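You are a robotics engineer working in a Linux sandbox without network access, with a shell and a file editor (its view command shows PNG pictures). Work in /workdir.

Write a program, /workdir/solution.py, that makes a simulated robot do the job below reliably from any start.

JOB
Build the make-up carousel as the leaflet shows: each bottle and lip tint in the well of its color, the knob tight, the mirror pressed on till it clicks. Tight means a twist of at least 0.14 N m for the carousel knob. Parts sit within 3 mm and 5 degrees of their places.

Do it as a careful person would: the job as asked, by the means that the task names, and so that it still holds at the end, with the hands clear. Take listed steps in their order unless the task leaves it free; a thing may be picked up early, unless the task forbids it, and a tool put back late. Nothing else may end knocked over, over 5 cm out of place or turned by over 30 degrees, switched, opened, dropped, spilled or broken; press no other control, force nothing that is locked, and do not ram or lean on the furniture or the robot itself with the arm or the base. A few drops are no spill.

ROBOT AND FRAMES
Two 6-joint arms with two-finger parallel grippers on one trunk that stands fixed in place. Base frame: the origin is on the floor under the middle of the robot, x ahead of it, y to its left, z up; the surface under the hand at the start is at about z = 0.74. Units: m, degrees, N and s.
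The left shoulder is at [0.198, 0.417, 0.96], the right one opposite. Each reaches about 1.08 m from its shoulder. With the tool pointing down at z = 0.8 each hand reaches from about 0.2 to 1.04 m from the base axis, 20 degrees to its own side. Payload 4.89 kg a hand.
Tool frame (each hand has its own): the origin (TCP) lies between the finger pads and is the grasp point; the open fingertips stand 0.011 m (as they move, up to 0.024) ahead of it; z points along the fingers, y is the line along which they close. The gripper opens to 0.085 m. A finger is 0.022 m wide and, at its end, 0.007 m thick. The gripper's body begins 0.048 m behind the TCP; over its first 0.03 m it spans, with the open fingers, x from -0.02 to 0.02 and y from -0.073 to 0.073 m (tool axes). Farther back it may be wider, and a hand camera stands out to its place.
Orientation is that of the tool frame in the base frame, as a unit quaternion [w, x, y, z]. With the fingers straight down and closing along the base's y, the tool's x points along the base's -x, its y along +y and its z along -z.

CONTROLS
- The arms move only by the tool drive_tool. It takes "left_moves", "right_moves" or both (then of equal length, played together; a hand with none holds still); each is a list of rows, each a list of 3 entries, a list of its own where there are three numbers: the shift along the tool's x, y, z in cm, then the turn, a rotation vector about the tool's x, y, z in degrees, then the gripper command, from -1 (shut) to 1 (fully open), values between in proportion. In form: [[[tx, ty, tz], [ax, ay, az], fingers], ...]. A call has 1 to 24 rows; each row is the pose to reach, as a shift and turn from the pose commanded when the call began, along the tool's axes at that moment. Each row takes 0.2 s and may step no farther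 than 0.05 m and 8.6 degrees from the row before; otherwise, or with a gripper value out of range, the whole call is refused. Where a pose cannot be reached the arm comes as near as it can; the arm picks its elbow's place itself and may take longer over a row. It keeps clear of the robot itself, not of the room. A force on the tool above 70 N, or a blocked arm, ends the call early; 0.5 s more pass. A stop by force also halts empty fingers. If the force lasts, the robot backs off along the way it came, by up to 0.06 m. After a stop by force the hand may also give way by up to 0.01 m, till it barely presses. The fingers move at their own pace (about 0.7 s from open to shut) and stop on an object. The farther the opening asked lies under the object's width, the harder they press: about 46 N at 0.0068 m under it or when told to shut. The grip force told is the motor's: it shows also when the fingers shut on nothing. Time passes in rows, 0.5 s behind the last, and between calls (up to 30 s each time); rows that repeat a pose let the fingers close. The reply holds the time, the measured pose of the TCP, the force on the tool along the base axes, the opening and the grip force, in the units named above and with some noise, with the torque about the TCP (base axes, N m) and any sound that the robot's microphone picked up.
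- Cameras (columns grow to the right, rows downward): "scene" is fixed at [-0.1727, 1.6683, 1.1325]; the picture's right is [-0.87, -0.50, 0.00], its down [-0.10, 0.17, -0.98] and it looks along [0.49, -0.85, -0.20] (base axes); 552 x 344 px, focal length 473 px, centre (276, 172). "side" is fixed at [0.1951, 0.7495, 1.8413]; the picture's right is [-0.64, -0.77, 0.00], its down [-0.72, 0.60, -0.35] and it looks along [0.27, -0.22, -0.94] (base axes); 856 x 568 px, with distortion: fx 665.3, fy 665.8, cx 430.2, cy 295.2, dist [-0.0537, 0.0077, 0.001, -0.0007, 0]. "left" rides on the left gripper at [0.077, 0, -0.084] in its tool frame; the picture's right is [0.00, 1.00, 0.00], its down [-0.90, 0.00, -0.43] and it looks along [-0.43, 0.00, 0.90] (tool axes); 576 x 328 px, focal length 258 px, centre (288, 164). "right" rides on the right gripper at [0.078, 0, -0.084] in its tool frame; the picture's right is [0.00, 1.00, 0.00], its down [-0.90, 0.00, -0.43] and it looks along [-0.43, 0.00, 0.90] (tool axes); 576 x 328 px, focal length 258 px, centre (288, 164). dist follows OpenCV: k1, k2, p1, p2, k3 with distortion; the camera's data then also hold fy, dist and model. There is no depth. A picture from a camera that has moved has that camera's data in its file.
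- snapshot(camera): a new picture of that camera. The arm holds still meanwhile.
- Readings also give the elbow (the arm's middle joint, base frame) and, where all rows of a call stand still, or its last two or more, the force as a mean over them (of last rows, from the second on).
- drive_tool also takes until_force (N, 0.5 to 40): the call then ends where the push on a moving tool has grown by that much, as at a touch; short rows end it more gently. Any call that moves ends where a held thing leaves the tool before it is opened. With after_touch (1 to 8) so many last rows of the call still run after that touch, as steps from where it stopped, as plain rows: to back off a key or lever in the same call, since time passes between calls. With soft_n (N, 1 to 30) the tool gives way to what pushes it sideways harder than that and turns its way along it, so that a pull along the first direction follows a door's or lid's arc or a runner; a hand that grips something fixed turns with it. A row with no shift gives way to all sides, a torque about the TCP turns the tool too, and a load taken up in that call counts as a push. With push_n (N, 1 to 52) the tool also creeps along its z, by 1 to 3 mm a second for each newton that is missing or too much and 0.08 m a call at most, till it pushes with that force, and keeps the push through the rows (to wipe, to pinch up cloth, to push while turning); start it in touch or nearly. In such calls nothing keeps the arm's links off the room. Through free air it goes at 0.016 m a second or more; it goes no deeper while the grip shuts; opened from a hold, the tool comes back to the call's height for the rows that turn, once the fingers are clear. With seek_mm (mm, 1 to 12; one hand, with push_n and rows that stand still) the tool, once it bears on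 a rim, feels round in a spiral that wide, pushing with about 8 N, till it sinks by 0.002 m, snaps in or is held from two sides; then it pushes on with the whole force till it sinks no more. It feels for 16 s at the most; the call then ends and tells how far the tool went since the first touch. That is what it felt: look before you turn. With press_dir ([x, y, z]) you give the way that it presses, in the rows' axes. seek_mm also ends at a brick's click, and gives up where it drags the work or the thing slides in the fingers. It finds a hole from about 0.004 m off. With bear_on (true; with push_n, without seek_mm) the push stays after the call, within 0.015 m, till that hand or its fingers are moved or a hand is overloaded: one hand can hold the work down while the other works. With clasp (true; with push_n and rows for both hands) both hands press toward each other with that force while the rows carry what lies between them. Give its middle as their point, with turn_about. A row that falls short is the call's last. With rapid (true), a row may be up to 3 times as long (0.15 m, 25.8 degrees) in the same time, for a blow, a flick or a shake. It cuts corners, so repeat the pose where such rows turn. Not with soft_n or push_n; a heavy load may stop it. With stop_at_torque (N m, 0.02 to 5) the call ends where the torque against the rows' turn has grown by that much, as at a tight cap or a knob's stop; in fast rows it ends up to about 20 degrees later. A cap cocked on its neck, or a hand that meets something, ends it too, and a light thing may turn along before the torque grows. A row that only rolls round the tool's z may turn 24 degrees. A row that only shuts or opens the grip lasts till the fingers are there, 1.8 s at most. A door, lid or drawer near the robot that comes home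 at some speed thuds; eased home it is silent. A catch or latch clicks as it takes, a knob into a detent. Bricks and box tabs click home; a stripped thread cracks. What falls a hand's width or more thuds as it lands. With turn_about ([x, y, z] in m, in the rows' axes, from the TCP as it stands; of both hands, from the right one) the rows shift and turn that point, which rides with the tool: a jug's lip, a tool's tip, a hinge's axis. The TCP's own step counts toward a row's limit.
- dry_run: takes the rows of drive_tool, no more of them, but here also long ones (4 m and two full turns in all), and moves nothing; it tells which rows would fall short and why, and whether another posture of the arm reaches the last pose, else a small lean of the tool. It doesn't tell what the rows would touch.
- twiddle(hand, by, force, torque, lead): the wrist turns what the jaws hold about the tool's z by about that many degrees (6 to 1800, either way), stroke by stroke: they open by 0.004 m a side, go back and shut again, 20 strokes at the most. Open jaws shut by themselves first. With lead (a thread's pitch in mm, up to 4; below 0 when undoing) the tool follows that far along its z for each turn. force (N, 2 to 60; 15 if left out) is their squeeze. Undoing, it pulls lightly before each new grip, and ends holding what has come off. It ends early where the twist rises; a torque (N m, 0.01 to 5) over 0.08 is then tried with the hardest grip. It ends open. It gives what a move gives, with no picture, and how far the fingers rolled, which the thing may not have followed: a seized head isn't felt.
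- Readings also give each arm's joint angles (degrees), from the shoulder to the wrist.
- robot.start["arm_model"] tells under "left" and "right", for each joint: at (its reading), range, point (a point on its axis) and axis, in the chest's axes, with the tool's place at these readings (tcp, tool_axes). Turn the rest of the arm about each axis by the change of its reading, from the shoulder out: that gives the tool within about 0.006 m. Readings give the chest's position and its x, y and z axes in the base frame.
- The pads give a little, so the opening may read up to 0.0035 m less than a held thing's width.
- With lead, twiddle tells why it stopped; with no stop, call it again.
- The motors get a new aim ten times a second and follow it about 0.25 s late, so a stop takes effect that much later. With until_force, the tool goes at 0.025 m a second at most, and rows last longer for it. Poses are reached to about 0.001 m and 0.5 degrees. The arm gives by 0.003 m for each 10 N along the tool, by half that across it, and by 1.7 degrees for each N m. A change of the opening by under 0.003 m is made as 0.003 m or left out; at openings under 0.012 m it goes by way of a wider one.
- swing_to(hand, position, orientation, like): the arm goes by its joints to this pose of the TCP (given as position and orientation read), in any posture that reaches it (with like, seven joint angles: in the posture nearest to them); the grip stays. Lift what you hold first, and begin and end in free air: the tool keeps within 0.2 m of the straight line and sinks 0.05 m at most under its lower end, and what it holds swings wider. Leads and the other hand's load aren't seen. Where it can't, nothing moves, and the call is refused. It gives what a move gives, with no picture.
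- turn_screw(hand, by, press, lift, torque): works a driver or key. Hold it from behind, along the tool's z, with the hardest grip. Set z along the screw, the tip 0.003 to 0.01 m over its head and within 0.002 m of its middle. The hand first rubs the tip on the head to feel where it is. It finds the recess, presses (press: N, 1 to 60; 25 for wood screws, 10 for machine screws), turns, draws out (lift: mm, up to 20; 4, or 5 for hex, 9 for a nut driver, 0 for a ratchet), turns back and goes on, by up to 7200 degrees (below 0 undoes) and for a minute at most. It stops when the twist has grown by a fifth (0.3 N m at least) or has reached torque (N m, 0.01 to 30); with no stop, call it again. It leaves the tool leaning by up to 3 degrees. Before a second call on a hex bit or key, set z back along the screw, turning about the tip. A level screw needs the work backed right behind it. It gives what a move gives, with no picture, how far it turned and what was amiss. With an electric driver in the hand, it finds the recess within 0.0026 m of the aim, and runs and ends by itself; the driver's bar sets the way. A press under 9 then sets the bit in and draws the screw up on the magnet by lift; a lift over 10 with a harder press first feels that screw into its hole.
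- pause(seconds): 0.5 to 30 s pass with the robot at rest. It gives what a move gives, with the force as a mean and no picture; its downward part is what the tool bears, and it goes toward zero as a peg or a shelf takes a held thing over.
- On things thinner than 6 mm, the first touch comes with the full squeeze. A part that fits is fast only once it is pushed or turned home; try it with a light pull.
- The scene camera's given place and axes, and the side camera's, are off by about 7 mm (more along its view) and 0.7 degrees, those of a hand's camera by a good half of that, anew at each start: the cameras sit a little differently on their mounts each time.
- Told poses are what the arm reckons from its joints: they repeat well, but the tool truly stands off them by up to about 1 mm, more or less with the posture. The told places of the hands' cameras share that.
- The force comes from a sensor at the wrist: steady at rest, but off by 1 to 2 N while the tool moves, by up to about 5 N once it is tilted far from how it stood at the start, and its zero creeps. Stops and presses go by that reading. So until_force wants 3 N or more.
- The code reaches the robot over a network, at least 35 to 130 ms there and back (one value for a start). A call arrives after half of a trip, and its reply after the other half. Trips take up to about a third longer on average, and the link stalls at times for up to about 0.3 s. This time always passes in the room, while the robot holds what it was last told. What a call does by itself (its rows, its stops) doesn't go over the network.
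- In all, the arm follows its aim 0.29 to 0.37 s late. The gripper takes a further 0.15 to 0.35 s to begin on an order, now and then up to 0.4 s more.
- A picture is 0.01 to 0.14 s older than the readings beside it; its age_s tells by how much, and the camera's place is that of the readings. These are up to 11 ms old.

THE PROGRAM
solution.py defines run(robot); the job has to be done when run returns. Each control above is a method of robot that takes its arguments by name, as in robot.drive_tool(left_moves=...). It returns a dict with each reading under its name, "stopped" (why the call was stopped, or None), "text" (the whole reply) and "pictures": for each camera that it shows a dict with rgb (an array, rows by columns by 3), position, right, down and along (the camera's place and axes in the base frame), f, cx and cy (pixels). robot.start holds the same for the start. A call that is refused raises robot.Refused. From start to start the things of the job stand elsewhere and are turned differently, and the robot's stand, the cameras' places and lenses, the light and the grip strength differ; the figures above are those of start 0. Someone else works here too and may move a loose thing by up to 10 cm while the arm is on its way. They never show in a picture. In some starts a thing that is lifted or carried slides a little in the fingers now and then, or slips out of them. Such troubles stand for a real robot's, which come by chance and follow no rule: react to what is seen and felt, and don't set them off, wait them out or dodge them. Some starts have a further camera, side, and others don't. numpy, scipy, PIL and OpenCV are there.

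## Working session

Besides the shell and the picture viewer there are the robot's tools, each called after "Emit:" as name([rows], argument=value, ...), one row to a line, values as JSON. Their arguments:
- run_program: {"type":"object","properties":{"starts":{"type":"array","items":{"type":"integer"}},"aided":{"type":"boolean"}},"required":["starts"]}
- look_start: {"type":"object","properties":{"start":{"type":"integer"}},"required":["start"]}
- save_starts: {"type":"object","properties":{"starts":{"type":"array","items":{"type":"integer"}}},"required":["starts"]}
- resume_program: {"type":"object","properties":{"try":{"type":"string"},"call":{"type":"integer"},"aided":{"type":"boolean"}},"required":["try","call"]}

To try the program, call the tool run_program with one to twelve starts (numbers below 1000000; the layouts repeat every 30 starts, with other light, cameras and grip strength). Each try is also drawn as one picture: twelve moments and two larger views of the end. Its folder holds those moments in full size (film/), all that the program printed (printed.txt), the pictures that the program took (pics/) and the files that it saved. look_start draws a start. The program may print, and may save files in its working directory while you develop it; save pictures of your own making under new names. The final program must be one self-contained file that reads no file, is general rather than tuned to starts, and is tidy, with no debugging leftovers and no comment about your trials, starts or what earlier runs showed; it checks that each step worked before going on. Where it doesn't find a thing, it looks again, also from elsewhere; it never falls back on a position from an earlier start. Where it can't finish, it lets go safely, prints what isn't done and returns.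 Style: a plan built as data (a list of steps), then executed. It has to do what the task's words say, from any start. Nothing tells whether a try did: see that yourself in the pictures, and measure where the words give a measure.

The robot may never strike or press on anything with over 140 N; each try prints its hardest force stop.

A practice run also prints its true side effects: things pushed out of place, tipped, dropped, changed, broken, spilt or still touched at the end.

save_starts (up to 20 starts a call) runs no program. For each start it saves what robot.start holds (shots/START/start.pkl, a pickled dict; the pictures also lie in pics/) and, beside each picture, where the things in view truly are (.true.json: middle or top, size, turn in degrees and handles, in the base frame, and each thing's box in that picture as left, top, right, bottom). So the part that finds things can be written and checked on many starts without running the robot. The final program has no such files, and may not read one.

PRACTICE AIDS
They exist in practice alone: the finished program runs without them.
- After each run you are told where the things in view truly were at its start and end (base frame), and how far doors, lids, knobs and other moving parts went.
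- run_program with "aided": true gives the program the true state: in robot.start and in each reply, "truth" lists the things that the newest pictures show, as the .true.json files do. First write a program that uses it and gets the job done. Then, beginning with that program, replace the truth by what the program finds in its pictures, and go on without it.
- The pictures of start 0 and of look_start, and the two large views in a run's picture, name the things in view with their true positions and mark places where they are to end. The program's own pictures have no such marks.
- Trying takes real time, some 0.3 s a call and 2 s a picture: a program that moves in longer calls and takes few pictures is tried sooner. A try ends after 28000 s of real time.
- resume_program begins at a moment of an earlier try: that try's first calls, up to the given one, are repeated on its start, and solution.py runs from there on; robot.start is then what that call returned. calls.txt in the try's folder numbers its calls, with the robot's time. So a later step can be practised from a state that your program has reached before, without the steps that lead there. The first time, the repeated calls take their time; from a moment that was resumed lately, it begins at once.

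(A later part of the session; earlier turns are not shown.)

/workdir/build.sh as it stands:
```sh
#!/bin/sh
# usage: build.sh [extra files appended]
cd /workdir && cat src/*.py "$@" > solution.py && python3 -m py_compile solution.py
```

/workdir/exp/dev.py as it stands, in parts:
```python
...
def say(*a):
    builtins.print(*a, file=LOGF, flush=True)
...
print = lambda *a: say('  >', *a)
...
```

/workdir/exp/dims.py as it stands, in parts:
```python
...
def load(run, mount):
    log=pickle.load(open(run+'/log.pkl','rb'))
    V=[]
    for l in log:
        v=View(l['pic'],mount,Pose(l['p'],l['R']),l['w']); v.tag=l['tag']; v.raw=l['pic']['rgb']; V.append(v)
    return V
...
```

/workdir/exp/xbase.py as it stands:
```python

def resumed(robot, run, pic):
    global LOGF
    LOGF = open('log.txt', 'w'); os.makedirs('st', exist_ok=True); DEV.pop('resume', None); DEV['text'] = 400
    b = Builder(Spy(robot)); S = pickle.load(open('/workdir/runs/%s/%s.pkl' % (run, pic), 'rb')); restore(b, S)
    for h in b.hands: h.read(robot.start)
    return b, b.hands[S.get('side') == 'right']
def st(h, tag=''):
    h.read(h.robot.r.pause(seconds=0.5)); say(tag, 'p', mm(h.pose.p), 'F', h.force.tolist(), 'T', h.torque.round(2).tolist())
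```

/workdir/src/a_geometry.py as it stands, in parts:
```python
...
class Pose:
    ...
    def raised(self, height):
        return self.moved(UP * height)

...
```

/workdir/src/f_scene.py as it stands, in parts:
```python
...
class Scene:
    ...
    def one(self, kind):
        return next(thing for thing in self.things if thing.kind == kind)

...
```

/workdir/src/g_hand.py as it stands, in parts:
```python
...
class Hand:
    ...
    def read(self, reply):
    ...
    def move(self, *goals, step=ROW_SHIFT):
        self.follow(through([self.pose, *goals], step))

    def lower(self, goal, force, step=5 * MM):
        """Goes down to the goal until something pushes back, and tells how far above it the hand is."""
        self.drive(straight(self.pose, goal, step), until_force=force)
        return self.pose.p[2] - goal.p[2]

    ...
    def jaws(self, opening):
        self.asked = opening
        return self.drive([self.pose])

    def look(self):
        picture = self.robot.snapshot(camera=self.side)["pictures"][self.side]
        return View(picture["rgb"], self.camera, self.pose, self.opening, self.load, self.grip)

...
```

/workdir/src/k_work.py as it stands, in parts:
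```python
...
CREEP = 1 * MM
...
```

```bash
cd /workdir; ./lg
```

```text
CP 6 call 137 t=205 cpu=0 pic=0 red bottle
take #137 red bottle left c1 lean -0 world 0/0 tip [0,0,42.0] gap 6
seen red bottle 0.68 [0.13,-0.41,0.06] [0,0,0] t0
seen red bottle 0.71 [0.14,0.15,-0.35] [0,0,0] t0
#146 uf7.0 z=815.9 F=[0.1,0.5,0.1] w=27.5 | 
seen red bottle 0.71 [-0.12,0.05,0.58] [0,0,0] t0
> merits [0.56,0.51,0.45,0.42] slide 0
load 0.7 [0.04,-0.13,-0.01] [0,0,0] w16.5
> merits [0.46,0.41,0.37,0.35] slide 0
load 0.58 [0.02,0.11,0.05] [0,0,0] w16.5
host large tier 0.88 [0.48,-0.14,-0.01] [0,0,5.9]
#156 uf5.0 z=862.4 F=[-0.1,0.3,-0.2] w=16.5 | 
> merits [0.48,0.44,0.39,0.36] slide 0
load 0.58 [0.04,0.05,-0.02] [0,0,0] w16.5
host large tier 0.87 [-0.13,0.06,0.16] [0,0,0]
#159 uf3.5 z=854.1 F=[0.3,0.5,0] w=16.5 | 
#160 uf3.5 z=847.2 F=[0.2,-0.1,1.4] w=16.5 | r 10: TOUCH
> red bottle left -0.9
CP 10 call 163 t=238 cpu=3 pic=7 spacer
take #163 spacer left c8 lean 22 world 23/22 tip [0,0,27.0] gap 6
seen spacer 0.84 [0.07,0.06,0.21] [0,0,0] t0
seen spacer 0.86 [-0.23,-0.04,0.2] [0,0,0] t0
#172 uf7.0 z=798.8 F=[1.1,0.6,0.5] w=38.1 | 
seen spacer 0.86 [-0.02,-0.04,0.02] [0,0,0] t0
> merits [0.78,0.71,0.66,0.61] slide -0.5
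load 0.85 [-0.14,-0.08,-0.27] [0,0,0] w25.5
> merits [0.57,0.52,0.49,0.45] slide 0
load 0.7 [-0.09,0.03,-0.15] [0,0,0] w25.5
host large tier 0.84 [-0.17,0.42,-0.39] [0,0,0]
host foot 0 [0,0,0] [0,0,0]
#187 uf5.0 z=960.9 F=[0.8,0.5,-0.1] w=25.5 | 
> merits [0.53,0.49,0.46,0.42] slide 0
load 0.68 [-0.03,0,0] [0,0,0] w25.5
host large tier 0.85 [0.01,-0.03,0.04] [0,0,0]
host foot 0 [0,0,0] [0,0,0]
#190 uf3.5 z=952.4 F=[0.8,1.1,0] w=25.5 | 
#191 uf5.0 z=862.6 F=[0.7,1.1,-0.6] w=25.5 | 
#192 uf3.5 z=859.7 F=[0.8,1.3,1.0] w=25.5 | r 7: TOUCH
> spacer left 0.6
CP 11 call 195 t=287 cpu=15 pic=16 small tier
take #195 small tier left c3 lean -0 world 0/0 tip [0,0,17.0] gap 6
seen small tier 0.88 [-0.4,-0.05,0.11] [-0.2,0,-0.1] t0
seen small tier 0.86 [0.09,0.08,-0.18] [0,0,0.1] t0
#204 uf7.0 z=791.2 F=[0.2,0.6,0.6] w=37.6 | 
seen small tier 0.85 [-0.03,-0.06,0.01] [0,0,-0.1] t0
> merits [0.69,0.63,0.56,0.52] slide 1.0
load 0.83 [0.13,-0.04,0.51] [0,0.1,-0.1] w25.3
> merits [0.6,0.55,0.49,0.45] slide 0.5
load 0.73 [0,-0.1,0.11] [0,0,0.3] w25.3
host large tier 0.88 [-0.16,-0.31,0.09] [0,0,0]
host foot 0 [0,0,0] [0,0,0]
#219 uf5.0 z=954.4 F=[-0.2,0.6,-0.6] w=24.0 | 
> merits [0.6,0.55,0.49,0.45] slide 0
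load 0.73 [-0.01,-0.03,0.05] [0,0,7.8] w24.0
host large tier 0.88 [0.04,0.05,0.1] [0,0,0]
host foot 0 [0,0,0] [0,0,0]
#222 uf3.5 z=945.0 F=[-0.4,-0.2,-0.1] w=24.0 | 
#223 uf5.0 z=901.9 F=[-0.7,0.4,-0.5] w=24.0 | 
#224 uf3.5 z=898.2 F=[0.2,0.1,0.7] w=24.0 | r 7: TOUCH
> small tier left -0
CP 12 call 227 t=328 cpu=19 pic=25 washer
take #227 washer left c17 lean -0 world 0/0 tip [0,0,-1.0] gap 6
seen washer 0.83 [0.1,-0.31,-0.11] [0,0,0] t0
seen washer 0.79 [-0.07,-0.08,0] [0,0,0] t0
#236 uf7.0 z=781.5 F=[-0.2,0.9,0.2] w=37.2 | 
seen washer 0.71 [-0.02,0.02,0.15] [0,0,0] t0
> merits [0.52,0.47,0.44,0.4] slide 0
load 0.6 [0.01,-0.18,0.05] [0,0,0] w24.9
> merits [0.47,0.43,0.4,0.37] slide 0
load 0.55 [0.01,0.11,0.06] [0,0,0] w24.9
host small tier 0.71 [-0.27,0.26,-0.36] [0,0,0]
host foot 0 [0,0,0] [0,0,0]
#251 uf5.0 z=935.4 F=[-0.5,1.0,0.3] w=24.9 | 
> merits [0.39,0.35,0.38,0.36] slide 0
load 0.49 [0,-0.03,-0.02] [0,0,0] w24.9
host small tier 0.71 [0.05,-0.02,0.03] [0,0,0]
host foot 0 [0,0,0] [0,0,0]
#254 uf3.5 z=925.9 F=[-0.2,0.3,0.1] w=24.9 | 
#255 uf3.5 z=921.9 F=[-0.2,0.7,-0.2] w=24.9 | 
> washer left 4.4
CP 13 call 258 t=365 cpu=24 pic=34 knob
seen knob 0.72 [0.1,-0.14,0.1] [0,0,0] t0
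take #267 knob left c15 lean -0 world 0/0 tip [0,0,6.0] gap 6
seen knob 0.66 [0.11,0.04,0.05] [0,0,0] t0
seen knob 0.67 [-0.31,-0.01,0.52] [0,0,0] t0
#276 uf7.0 z=779.1 F=[-0.3,0.8,0.4] w=41.6 | 
seen knob 0.66 [-0.1,0.09,-0.31] [0,0,0] t0
> merits [0.51,0.47,0.41,0.38] slide 0
load 0.65 [0,-0.04,0.15] [0,0,0] w29.7
> merits [0.48,0.44,0.38,0.35] slide 0.5
load 0.64 [-0.01,0.04,0.17] [0,0,0] w29.7
host small tier 0.69 [-0.09,-0.11,0.02] [0,0,-0.1]
host foot 0 [0,0,0] [0,0,0]
#291 uf5.0 z=942.0 F=[-0.5,1.0,-0.2] w=29.7 | 
> merits [0.49,0.45,0.4,0.37] slide 0
load 0.65 [-0.01,0.01,0.04] [0,0,0] w29.7
host small tier 0.69 [0.01,0.06,0.06] [0,0,0]
host foot 0 [0,0,0] [0,0,0]
! perform stop
```

```bash
cd /workdir && export OMP_NUM_THREADS=1 OPENBLAS_NUM_THREADS=1 && tail -3 runs/021_start1/calls.txt; ls runs/021_start1/st | tail -1; python -c "
import pickle;s=pickle.load(open('shots/1/start.pkl','rb'));print(s['arm_model']['left']['range'])"; cd exp; rm -f ../pics/a.png; python ov.py 021 "[29,30,34,43,44,25]" 3 2.2 "178,70,398,290"
```

```text
292 401.7 s snapshot
293 403.6 s drive_tool
294 403.7 s snapshot
047.pkl
[[-170.0, 170.0], [-95.0, 112.0], [0.0, 0.0], [2.0, 164.0], [-66.0, 273.0], [-170.0, 170.0], [-175.0, 175.0]]
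```

View /workdir/pics/a.png

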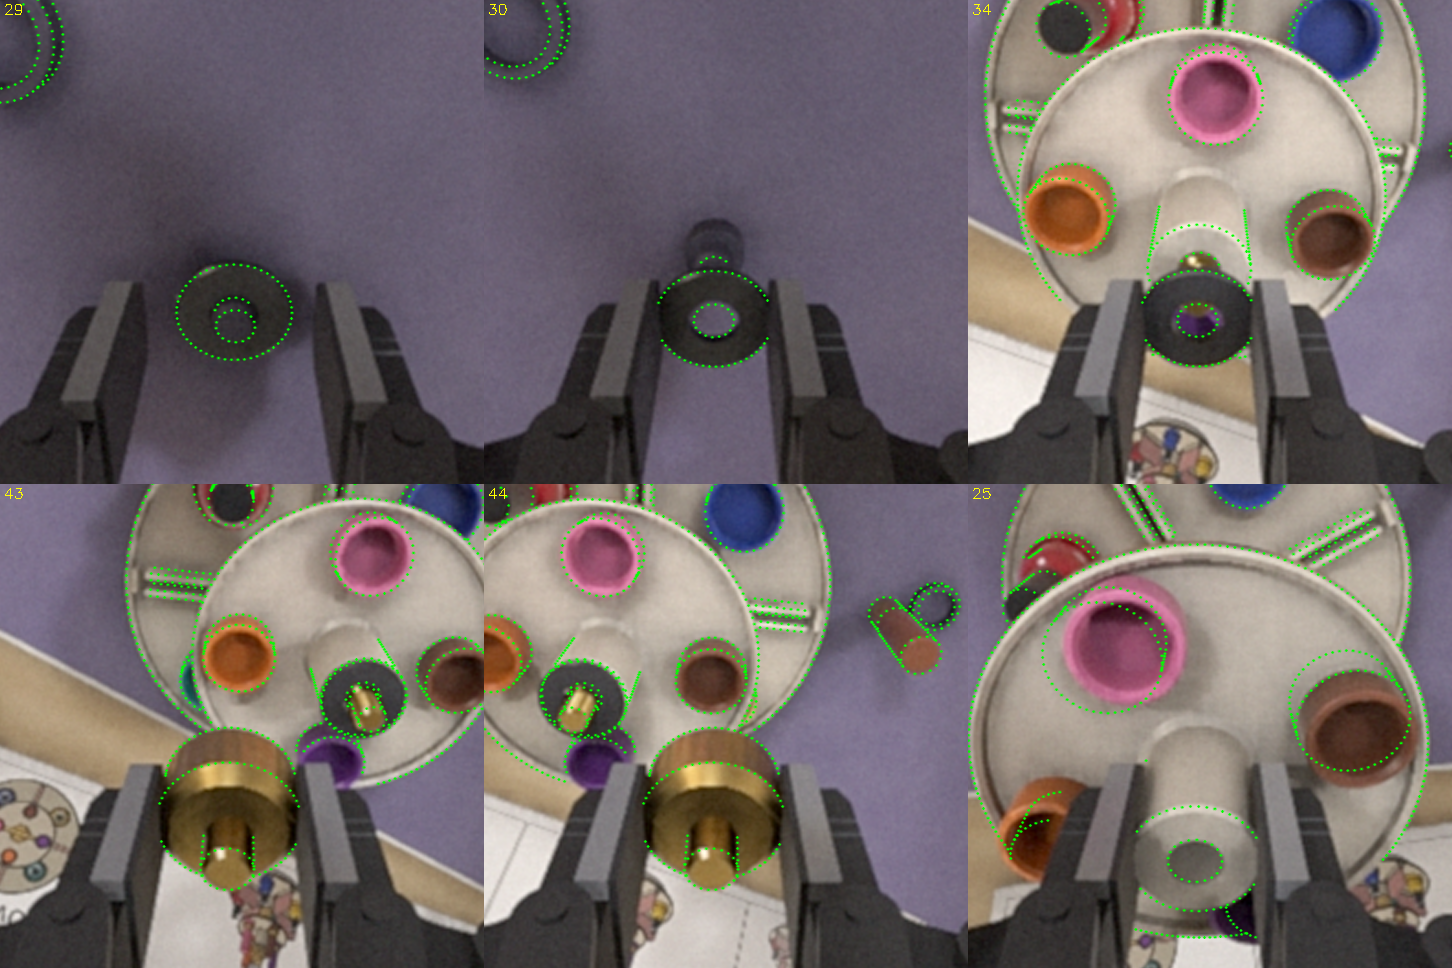

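```bash
cd /workdir && cat > exp/x.py <<'E'

def run(robot):
    robot.start['pictures'] = pickle.load(open('/workdir/runs/021_start1/start.pkl', 'rb'))
    b, h = resumed(robot, '021_start1', 'st/047')
    base = b.scene.one('foot').pose.p[2]
    def tell(tag, r=None):
        r = h.read(robot.pause(seconds=0.5)); say(tag, 'knob z %.1f' % (((h.pose @ h.grip).p[2] - base) * 1e3), 'F', h.force.tolist(), 'T', h.torque.round(3).tolist(), 'roll', r['left_joint angles'][-1], 'w', h.opening, 't', r['time_s'])
    tell('start')
    h.lower(h.pose.raised(-0.016), 3.0, CREEP); tell('touch')
    for k in range(2):
        h.read(b.robot.drive_tool(left_moves=[[[0, 0, 0], [0, 0, 15 * (i + 1)], -1] for i in range(4)], push_n=4)); tell('turn')
    for k in range(4):
        r = h.read(b.robot.twiddle(hand='left', by=720, lead=1.25, torque=0.2)); tell('twiddle'); h.look()
        if 'twist' in r['text'] and k > 2: break
E
./build.sh exp/dev.py exp/xbase.py exp/x.py
```

```text
(no output)
```

Emit:
resume_program(try="021_start1", call=293, aided=true)

```text
start 1: the program ran to its end; ended at 593 s after 19 calls; force stops 0; side effects: none; picture: runs/022_start1/film.png
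truly, at the start (base frame, m): carousel foot middle [0.774, 0.16, 0.829], turned -135.0 degrees; turntable bearing middle [0.735, 0.388, 0.752], turned -163.0 degrees; large carousel tier middle [0.95, 0.315, 0.765], turned -135.0 degrees; carousel divider middle [0.509, -0.064, 0.773], turned -135.0 degrees; carousel divider middle [0.535, -0.089, 0.773], turned -135.0 degrees; carousel divider middle [0.56, -0.115, 0.773], turned -135.0 degrees; carousel divider middle [0.585, -0.14, 0.773], turned -135.0 degrees; red nail lacquer middle [0.675, 0.244, 0.779], turned 154.0 degrees; teal nail lacquer middle [0.887, 0.516, 0.779], turned 167.0 degrees; yellow nail lacquer middle [0.716, 0.283, 0.779], turned -133.0 degrees; blue nail lacquer middle [0.876, 0.439, 0.779], turned -135.0 degrees; carousel spacer middle [0.561, 0.006, 0.771], turned -160.0 degrees; small carousel tier middle [0.682, -0.003, 0.767], turned -135.0 degrees; pink lip tint middle [0.387, 0.017, 0.781], turned 138.0 degrees; orange lip tint middle [0.615, 0.273, 0.781], turned 146.0 degrees; purple lip tint middle [0.438, 0.074, 0.781], turned -111.0 degrees
truly, at the end (base frame, m): carousel foot middle [0.773, 0.16, 0.829], turned -143.0 degrees; large carousel tier middle [0.773, 0.16, 0.794], turned 154.0 degrees; carousel divider middle [0.509, -0.064, 0.773], turned -135.0 degrees; carousel divider middle [0.535, -0.089, 0.773], turned -135.0 degrees; carousel divider middle [0.56, -0.115, 0.773], turned -135.0 degrees; carousel divider middle [0.585, -0.14, 0.773], turned -135.0 degrees; red nail lacquer middle [0.712, 0.138, 0.813], turned 133.0 degrees; teal nail lacquer middle [0.887, 0.516, 0.779], turned 167.0 degrees; yellow nail lacquer middle [0.716, 0.283, 0.779], turned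 -133.0 degrees; blue nail lacquer middle [0.876, 0.439, 0.779], turned -135.0 degrees; carousel spacer middle [0.773, 0.16, 0.834], turned -143.0 degrees; small carousel tier middle [0.773, 0.16, 0.876], turned 163.0 degrees; pink lip tint middle [0.387, 0.017, 0.781], turned 138.0 degrees; orange lip tint middle [0.615, 0.273, 0.781], turned 146.0 degrees; purple lip tint middle [0.438, 0.074, 0.781], turned -111.0 degrees; brown lip tint middle [0.821, 0.282, 0.781], turned -60.0 degrees
```

```bash
cd /workdir; ./lg "" 480
```

```text
start knob z 161.4 F [-0.5,0.6,-0.7] T [-0.08,-0.06,0.01] roll -3.6 w 0.0297 t 403.9
#1 uf3.0 z=933.5 F=[0.5,0.8,0.1] w=29.3 | r 9: TOUCH
touch knob z 155.4 F [0.2,0.8,0.1] T [-0.11,-0.05,0.02] roll -3.6 w 0.0293 t 407.3
#2 {'push_n': 4 z=933.2 F=[-0.7,0.5,2.5] w=29.3 | 
turn knob z 155.1 F [-1.1,0.8,2.7] T [-0.1,-0.09,0.01] roll -63.8 w 0.0293 t 410.0
#3 {'push_n': 4 z=933.0 F=[-0.8,0.9,2.7] w=29.3 | 
turn knob z 154.9 F [-0.9,0.7,2.5] T [-0.07,-0.07,0.03] roll -123.9 w 0.0293 t 412.6
#4 twidd {'hand': 'left','by': 720,'lead': 1.25,'torque': 0.2 z=931.0 F=[-0.4,0.9,0.2] w=44.4 | fingers rolled: 720.0 strokes: 5
twiddle knob z 152.9 F [-0.5,0.6,0] T [-0.08,-0.04,-0.01] roll -123.5 w 0.0444 t 465.3
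#6 twidd {'hand': 'left','by': 720,'lead': 1.25,'torque': 0.2 z=928.8 F=[-0.1,0.3,0.3] w=44.4 | fingers rolled: 720.0 strokes: 5
twiddle knob z 150.7 F [0,0.7,0] T [-0.1,0.03,-0.02] roll -123.7 w 0.0444 t 518.9
#8 twidd {'hand': 'left','by': 720,'lead': 1.25,'torque': 0.2 z=926.9 F=[-0.9,0.8,0.2] w=44.4 | fingers rolled: 590.0 strokes: 6 stopped: the twist at the wrist rose to the torque asked for
twiddle knob z 148.8 F [-0.7,0.8,0.1] T [-0.11,-0.07,-0.01] roll -1.7 w 0.0444 t 579.4
#10 twidd {'hand': 'left','by': 720,'lead': 1.25,'torque': 0.2 z=927.0 F=[-0.2,0.6,0.1] w=44.4 | fingers rolled: 0 strokes: 2 stopped: the twist at the wrist rose to the torque asked for
twiddle knob z 148.9 F [-0.6,0.8,0.1] T [-0.09,-0.05,0] roll -4.4 w 0.0444 t 593.1
```

```bash
cd /workdir
cat > exp/x.py <<'E'

def run(robot):
    robot.start['pictures'] = pickle.load(open('/workdir/runs/021_start1/start.pkl', 'rb'))
    b, h = resumed(robot, '021_start1', 'st/047')
    base = b.scene.one('foot').pose.p[2]; grip = h.grip; h.load = None
    def tell(tag, r):
        h.read(r); say(tag, 'z %.1f' % (((h.pose @ grip).p[2] - base) * 1e3), 'F', h.force.tolist(), 'Tz', h.torque[2], 'roll', r['left_joint angles'][-1], 'w', h.opening, 't', r['time_s'], 'wall %.0f' % (time.time() - T0), r['stopped'] or '')
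        return r
    def roll(by, step, jaws=-1, **k):
        n = int(np.ceil(abs(by) / step))
        return robot.drive_tool(left_moves=[[[0, 0, 0], [0, 0, by * (i + 1) / n], jaws] for i in range(n)], **k)
    h.lower(h.pose.raised(-0.016), 3.0, CREEP); r = tell('touch', robot.pause(seconds=0.5))
    for k in range(9):
        r = tell('fwd', roll(r['left_joint angles'][-1] + 165, 23.5, push_n=3, stop_at_torque=0.07))
        if r['stopped']: break
        h.jaws(0.040); r = roll(-330, 23.5, jaws=2 * .04 / .085 - 1); r = tell('shut', h.jaws(0))
    tell('rest', robot.pause(seconds=0.5))
    for k in range(12):
        r = tell('step', roll(3, 3, push_n=15))
        if abs(h.torque[2]) > 0.27: break
    tell('rest', robot.pause(seconds=1)); h.jaws(0.042); tell('open', robot.pause(seconds=0.5)); h.move(h.pose.raised(0.04)); h.look()
E
./build.sh exp/dev.py exp/xbase.py exp/x.py
```

```text
(no output)
```

Emit:
resume_program(try="021_start1", call=293, aided=true)

```text
start 1: the program crashed; ended at 500 s after 44 calls; force stops 0; side effects: none; picture: runs/023_start1/film.png
truly, at the start (base frame, m): carousel foot middle [0.774, 0.16, 0.829], turned -135.0 degrees; turntable bearing middle [0.735, 0.388, 0.752], turned -163.0 degrees; large carousel tier middle [0.95, 0.315, 0.765], turned -135.0 degrees; carousel divider middle [0.509, -0.064, 0.773], turned -135.0 degrees; carousel divider middle [0.535, -0.089, 0.773], turned -135.0 degrees; carousel divider middle [0.56, -0.115, 0.773], turned -135.0 degrees; carousel divider middle [0.585, -0.14, 0.773], turned -135.0 degrees; red nail lacquer middle [0.675, 0.244, 0.779], turned 154.0 degrees; teal nail lacquer middle [0.887, 0.516, 0.779], turned 167.0 degrees; yellow nail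 lacquer middle [0.716, 0.283, 0.779], turned -133.0 degrees; blue nail lacquer middle [0.876, 0.439, 0.779], turned -135.0 degrees; carousel spacer middle [0.561, 0.006, 0.771], turned -160.0 degrees; small carousel tier middle [0.682, -0.003, 0.767], turned -135.0 degrees; pink lip tint middle [0.387, 0.017, 0.781], turned 138.0 degrees; orange lip tint middle [0.615, 0.273, 0.781], turned 146.0 degrees; purple lip tint middle [0.438, 0.074, 0.781], turned -111.0 degrees
truly, at the end (base frame, m): carousel foot middle [0.774, 0.159, 0.829], turned -136.0 degrees; large carousel tier middle [0.774, 0.16, 0.794], turned 159.0 degrees; carousel divider middle [0.509, -0.064, 0.773], turned -135.0 degrees; carousel divider middle [0.535, -0.089, 0.773], turned -135.0 degrees; carousel divider middle [0.56, -0.115, 0.773], turned -135.0 degrees; carousel divider middle [0.586, -0.14, 0.773], turned -135.0 degrees; red nail lacquer middle [0.715, 0.133, 0.813], turned 138.0 degrees; teal nail lacquer middle [0.887, 0.516, 0.779], turned 167.0 degrees; yellow nail lacquer middle [0.716, 0.283, 0.779], turned -133.0 degrees; blue nail lacquer middle [0.876, 0.439, 0.779], turned -135.0 degrees; carousel spacer middle [0.774, 0.16, 0.834], turned -138.0 degrees; small carousel tier middle [0.774, 0.16, 0.876], turned 167.0 degrees; pink lip tint middle [0.388, 0.017, 0.781], turned 138.0 degrees; orange lip tint middle [0.615, 0.273, 0.781], turned 146.0 degrees; purple lip tint middle [0.438, 0.074, 0.781], turned -111.0 degrees; brown lip tint middle [0.821, 0.282, 0.781], turned -60.0 degrees
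Traceback (most recent call last):
  File "solution.py", line 2131, in run
    tell('rest', robot.pause(seconds=1)); h.jaws(0.042); tell('open', robot.pause(seconds=0.5)); h.move(h.pose.raised(0.04)); h.look()
                                                                                                 ~~~~~~^^^^^^^^^^^^^^^^^^^^^
  File "solution.py", line 940, in move
    self.follow(through([self.pose, *goals], step))
    ~~~~~~~~~~~^^^^^^^^^^^^^^^^^^^^^^^^^^^^^^^^^^^^
  File "solution.py", line 937, in follow
    raise Setback(f"the {self.side} arm fell short: {reply['stopped'] or 'out of reach'}")
<run_path>.Setback: the left arm fell short: out of reach
```

```bash
cd /workdir; ./lg "" 260
```

```text
#1 uf3.0 z=933.4 F=[0.2,0.8,0.1] w=29.3 | r 8: TOUCH
touch z 155.3 F [-0.2,0.6,-0.1] Tz 0 roll -3.6 w 0.0293 t 406.2 wall 12 
fwd z 154.8 F [-0.2,1.3,2.6] Tz 0.03 roll -165.4 w 0.0293 t 409.0 wall 22 
shut z 154.1 F [0,1.8,0.3] Tz 0 roll 164.9 w 0.0297 t 415.5 wall 30 
fwd z 152.8 F [-0.4,1.3,2.7] Tz 0.01 roll -165.2 w 0.0297 t 420.9 wall 53 
shut z 151.9 F [0.1,2.2,0.4] Tz -0.01 roll 165.0 w 0.0299 t 427.2 wall 62 
fwd z 150.7 F [-0.6,0.9,2.8] Tz 0.01 roll -165.2 w 0.0299 t 434.0 wall 86 
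shut z 149.9 F [-0.7,0.1,0] Tz 0 roll 165.1 w 0.0293 t 440.5 wall 94 
fwd z 148.8 F [-0.6,0.6,2.2] Tz 0.01 roll -165.0 w 0.0293 t 445.5 wall 113 
shut z 148.0 F [-0.5,0.8,0.2] Tz -0.02 roll 164.9 w 0.0297 t 451.9 wall 121 
fwd z 146.9 F [-0.2,0.7,2.1] Tz 0.01 roll -164.9 w 0.0297 t 457.2 wall 141 
shut z 146.1 F [-1.0,0.1,0.1] Tz 0 roll 165.0 w 0.0299 t 463.6 wall 149 
fwd z 145.3 F [-0.6,0.9,2.6] Tz 0.01 roll -165.1 w 0.0299 t 469.4 wall 171 
shut z 144.1 F [-0.4,0.5,0.2] Tz 0.02 roll 164.8 w 0.0293 t 475.8 wall 178 
fwd z 143.1 F [0.4,1.1,0.5] Tz -0.12 roll -162.4 w 0.0293 t 480.4 wall 197 r 15 (left hand): the torque grew by the amount asked; the commanded pose is now the measured one
rest z 143.1 F [-0.1,0.7,0] Tz -0.11 roll -162.1 w 0.0293 t 481.5 wall 201 
step z 143.1 F [-2.5,1.3,11.0] Tz 0.13 roll -164.6 w 0.0293 t 482.4 wall 204 
step z 143.1 F [-2.7,1.7,13.7] Tz 0.16 roll -167.7 w 0.0293 t 483.3 wall 208 
step z 143.0 F [-2.8,1.1,15.6] Tz 0.19 roll -170.5 w 0.0293 t 484.2 wall 211 
step z 143.0 F [-2.3,1.0,13.7] Tz 0.22 roll -173.7 w 0.0293 t 485.2 wall 215 
step z 143.0 F [-2.2,4.5,15.8] Tz 0.22 roll -174.7 w 0.0293 t 486.1 wall 219 
step z 143.0 F [-4.0,6.7,15.6] Tz 0.19 roll -174.8 w 0.0293 t 487.0 wall 223 
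step z 143.0 F [-1.1,8.7,15.3] Tz 0.12 roll -175.3 w 0.0293 t 487.9 wall 226 
step z 143.0 F [-1.3,8.8,14.9] Tz 0.13 roll -175.2 w 0.0293 t 488.8 wall 229 
step z 143.0 F [-1.0,8.5,15.0] Tz 0.15 roll -175.2 w 0.0293 t 489.7 wall 232 
step z 143.0 F [-0.9,8.6,15.1] Tz 0.16 roll -175.2 w 0.0293 t 490.6 wall 236 
step z 143.0 F [-0.9,8.7,15.0] Tz 0.15 roll -175.2 w 0.0293 t 491.6 wall 239 
step z 143.0 F [-0.6,8.3,15.0] Tz 0.13 roll -175.3 w 0.0293 t 492.5 wall 242 
rest z 143.0 F [-0.1,8.3,14.8] Tz 0.12 roll -175.3 w 0.0293 t 494.3 wall 248 
open z 143.0 F [-0.6,0.6,0.2] Tz -0.01 roll -175.3 w 0.0425 t 497.7 wall 255 
```

```bash
cd /workdir; wc -l src/*.py exp/*.py; cat build.sh; cat lg
```

```text
   208 src/a_geometry.py
   121 src/b_parts.py
   112 src/c_gripper.py
   318 src/d_fit.py
   104 src/f_scene.py
   231 src/g_hand.py
   267 src/h_search.py
   206 src/i_grasp.py
   175 src/j_look.py
   241 src/k_work.py
    25 src/l_plan.py
    12 exp/d1.py
     9 exp/d2.py
    51 exp/d3.py
    26 exp/d4.py
    23 exp/det.py
    93 exp/dev.py
    48 exp/dims.py
    67 exp/dm.py
    20 exp/dm2.py
    31 exp/e1.py
    30 exp/e2.py
    30 exp/e3.py
    22 exp/e3b.py
    39 exp/e4.py
    11 exp/e5.py
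    17 exp/g.py
    75 exp/lib.py
    22 exp/ov.py
    35 exp/plan.py
    10 exp/q.py
    19 exp/show.py
     6 exp/sub.py
    27 exp/t1.py
    12 exp/v6.py
    21 exp/x.py
     9 exp/xbase.py
  2773 total
#!/bin/sh
# usage: build.sh [extra files appended]
cd /workdir && cat src/*.py "$@" > solution.py && python3 -m py_compile solution.py
#!/bin/sh
# usage: lg [run prefix] -> compact log
cat $(ls -d /workdir/runs/${1}* | tail -1)/log.txt | sed "s/{'until_force': /uf/; s/} z/ z/; s/, /,/g; s/stopped in row/r/; s/-0\.0,/0,/g; s/-0\.0\]/0]/g; s/\b0\.0\b/0/g; s/^ *//; s/ drive / /" | grep -v pause | cut -c1-${2:-220}
```

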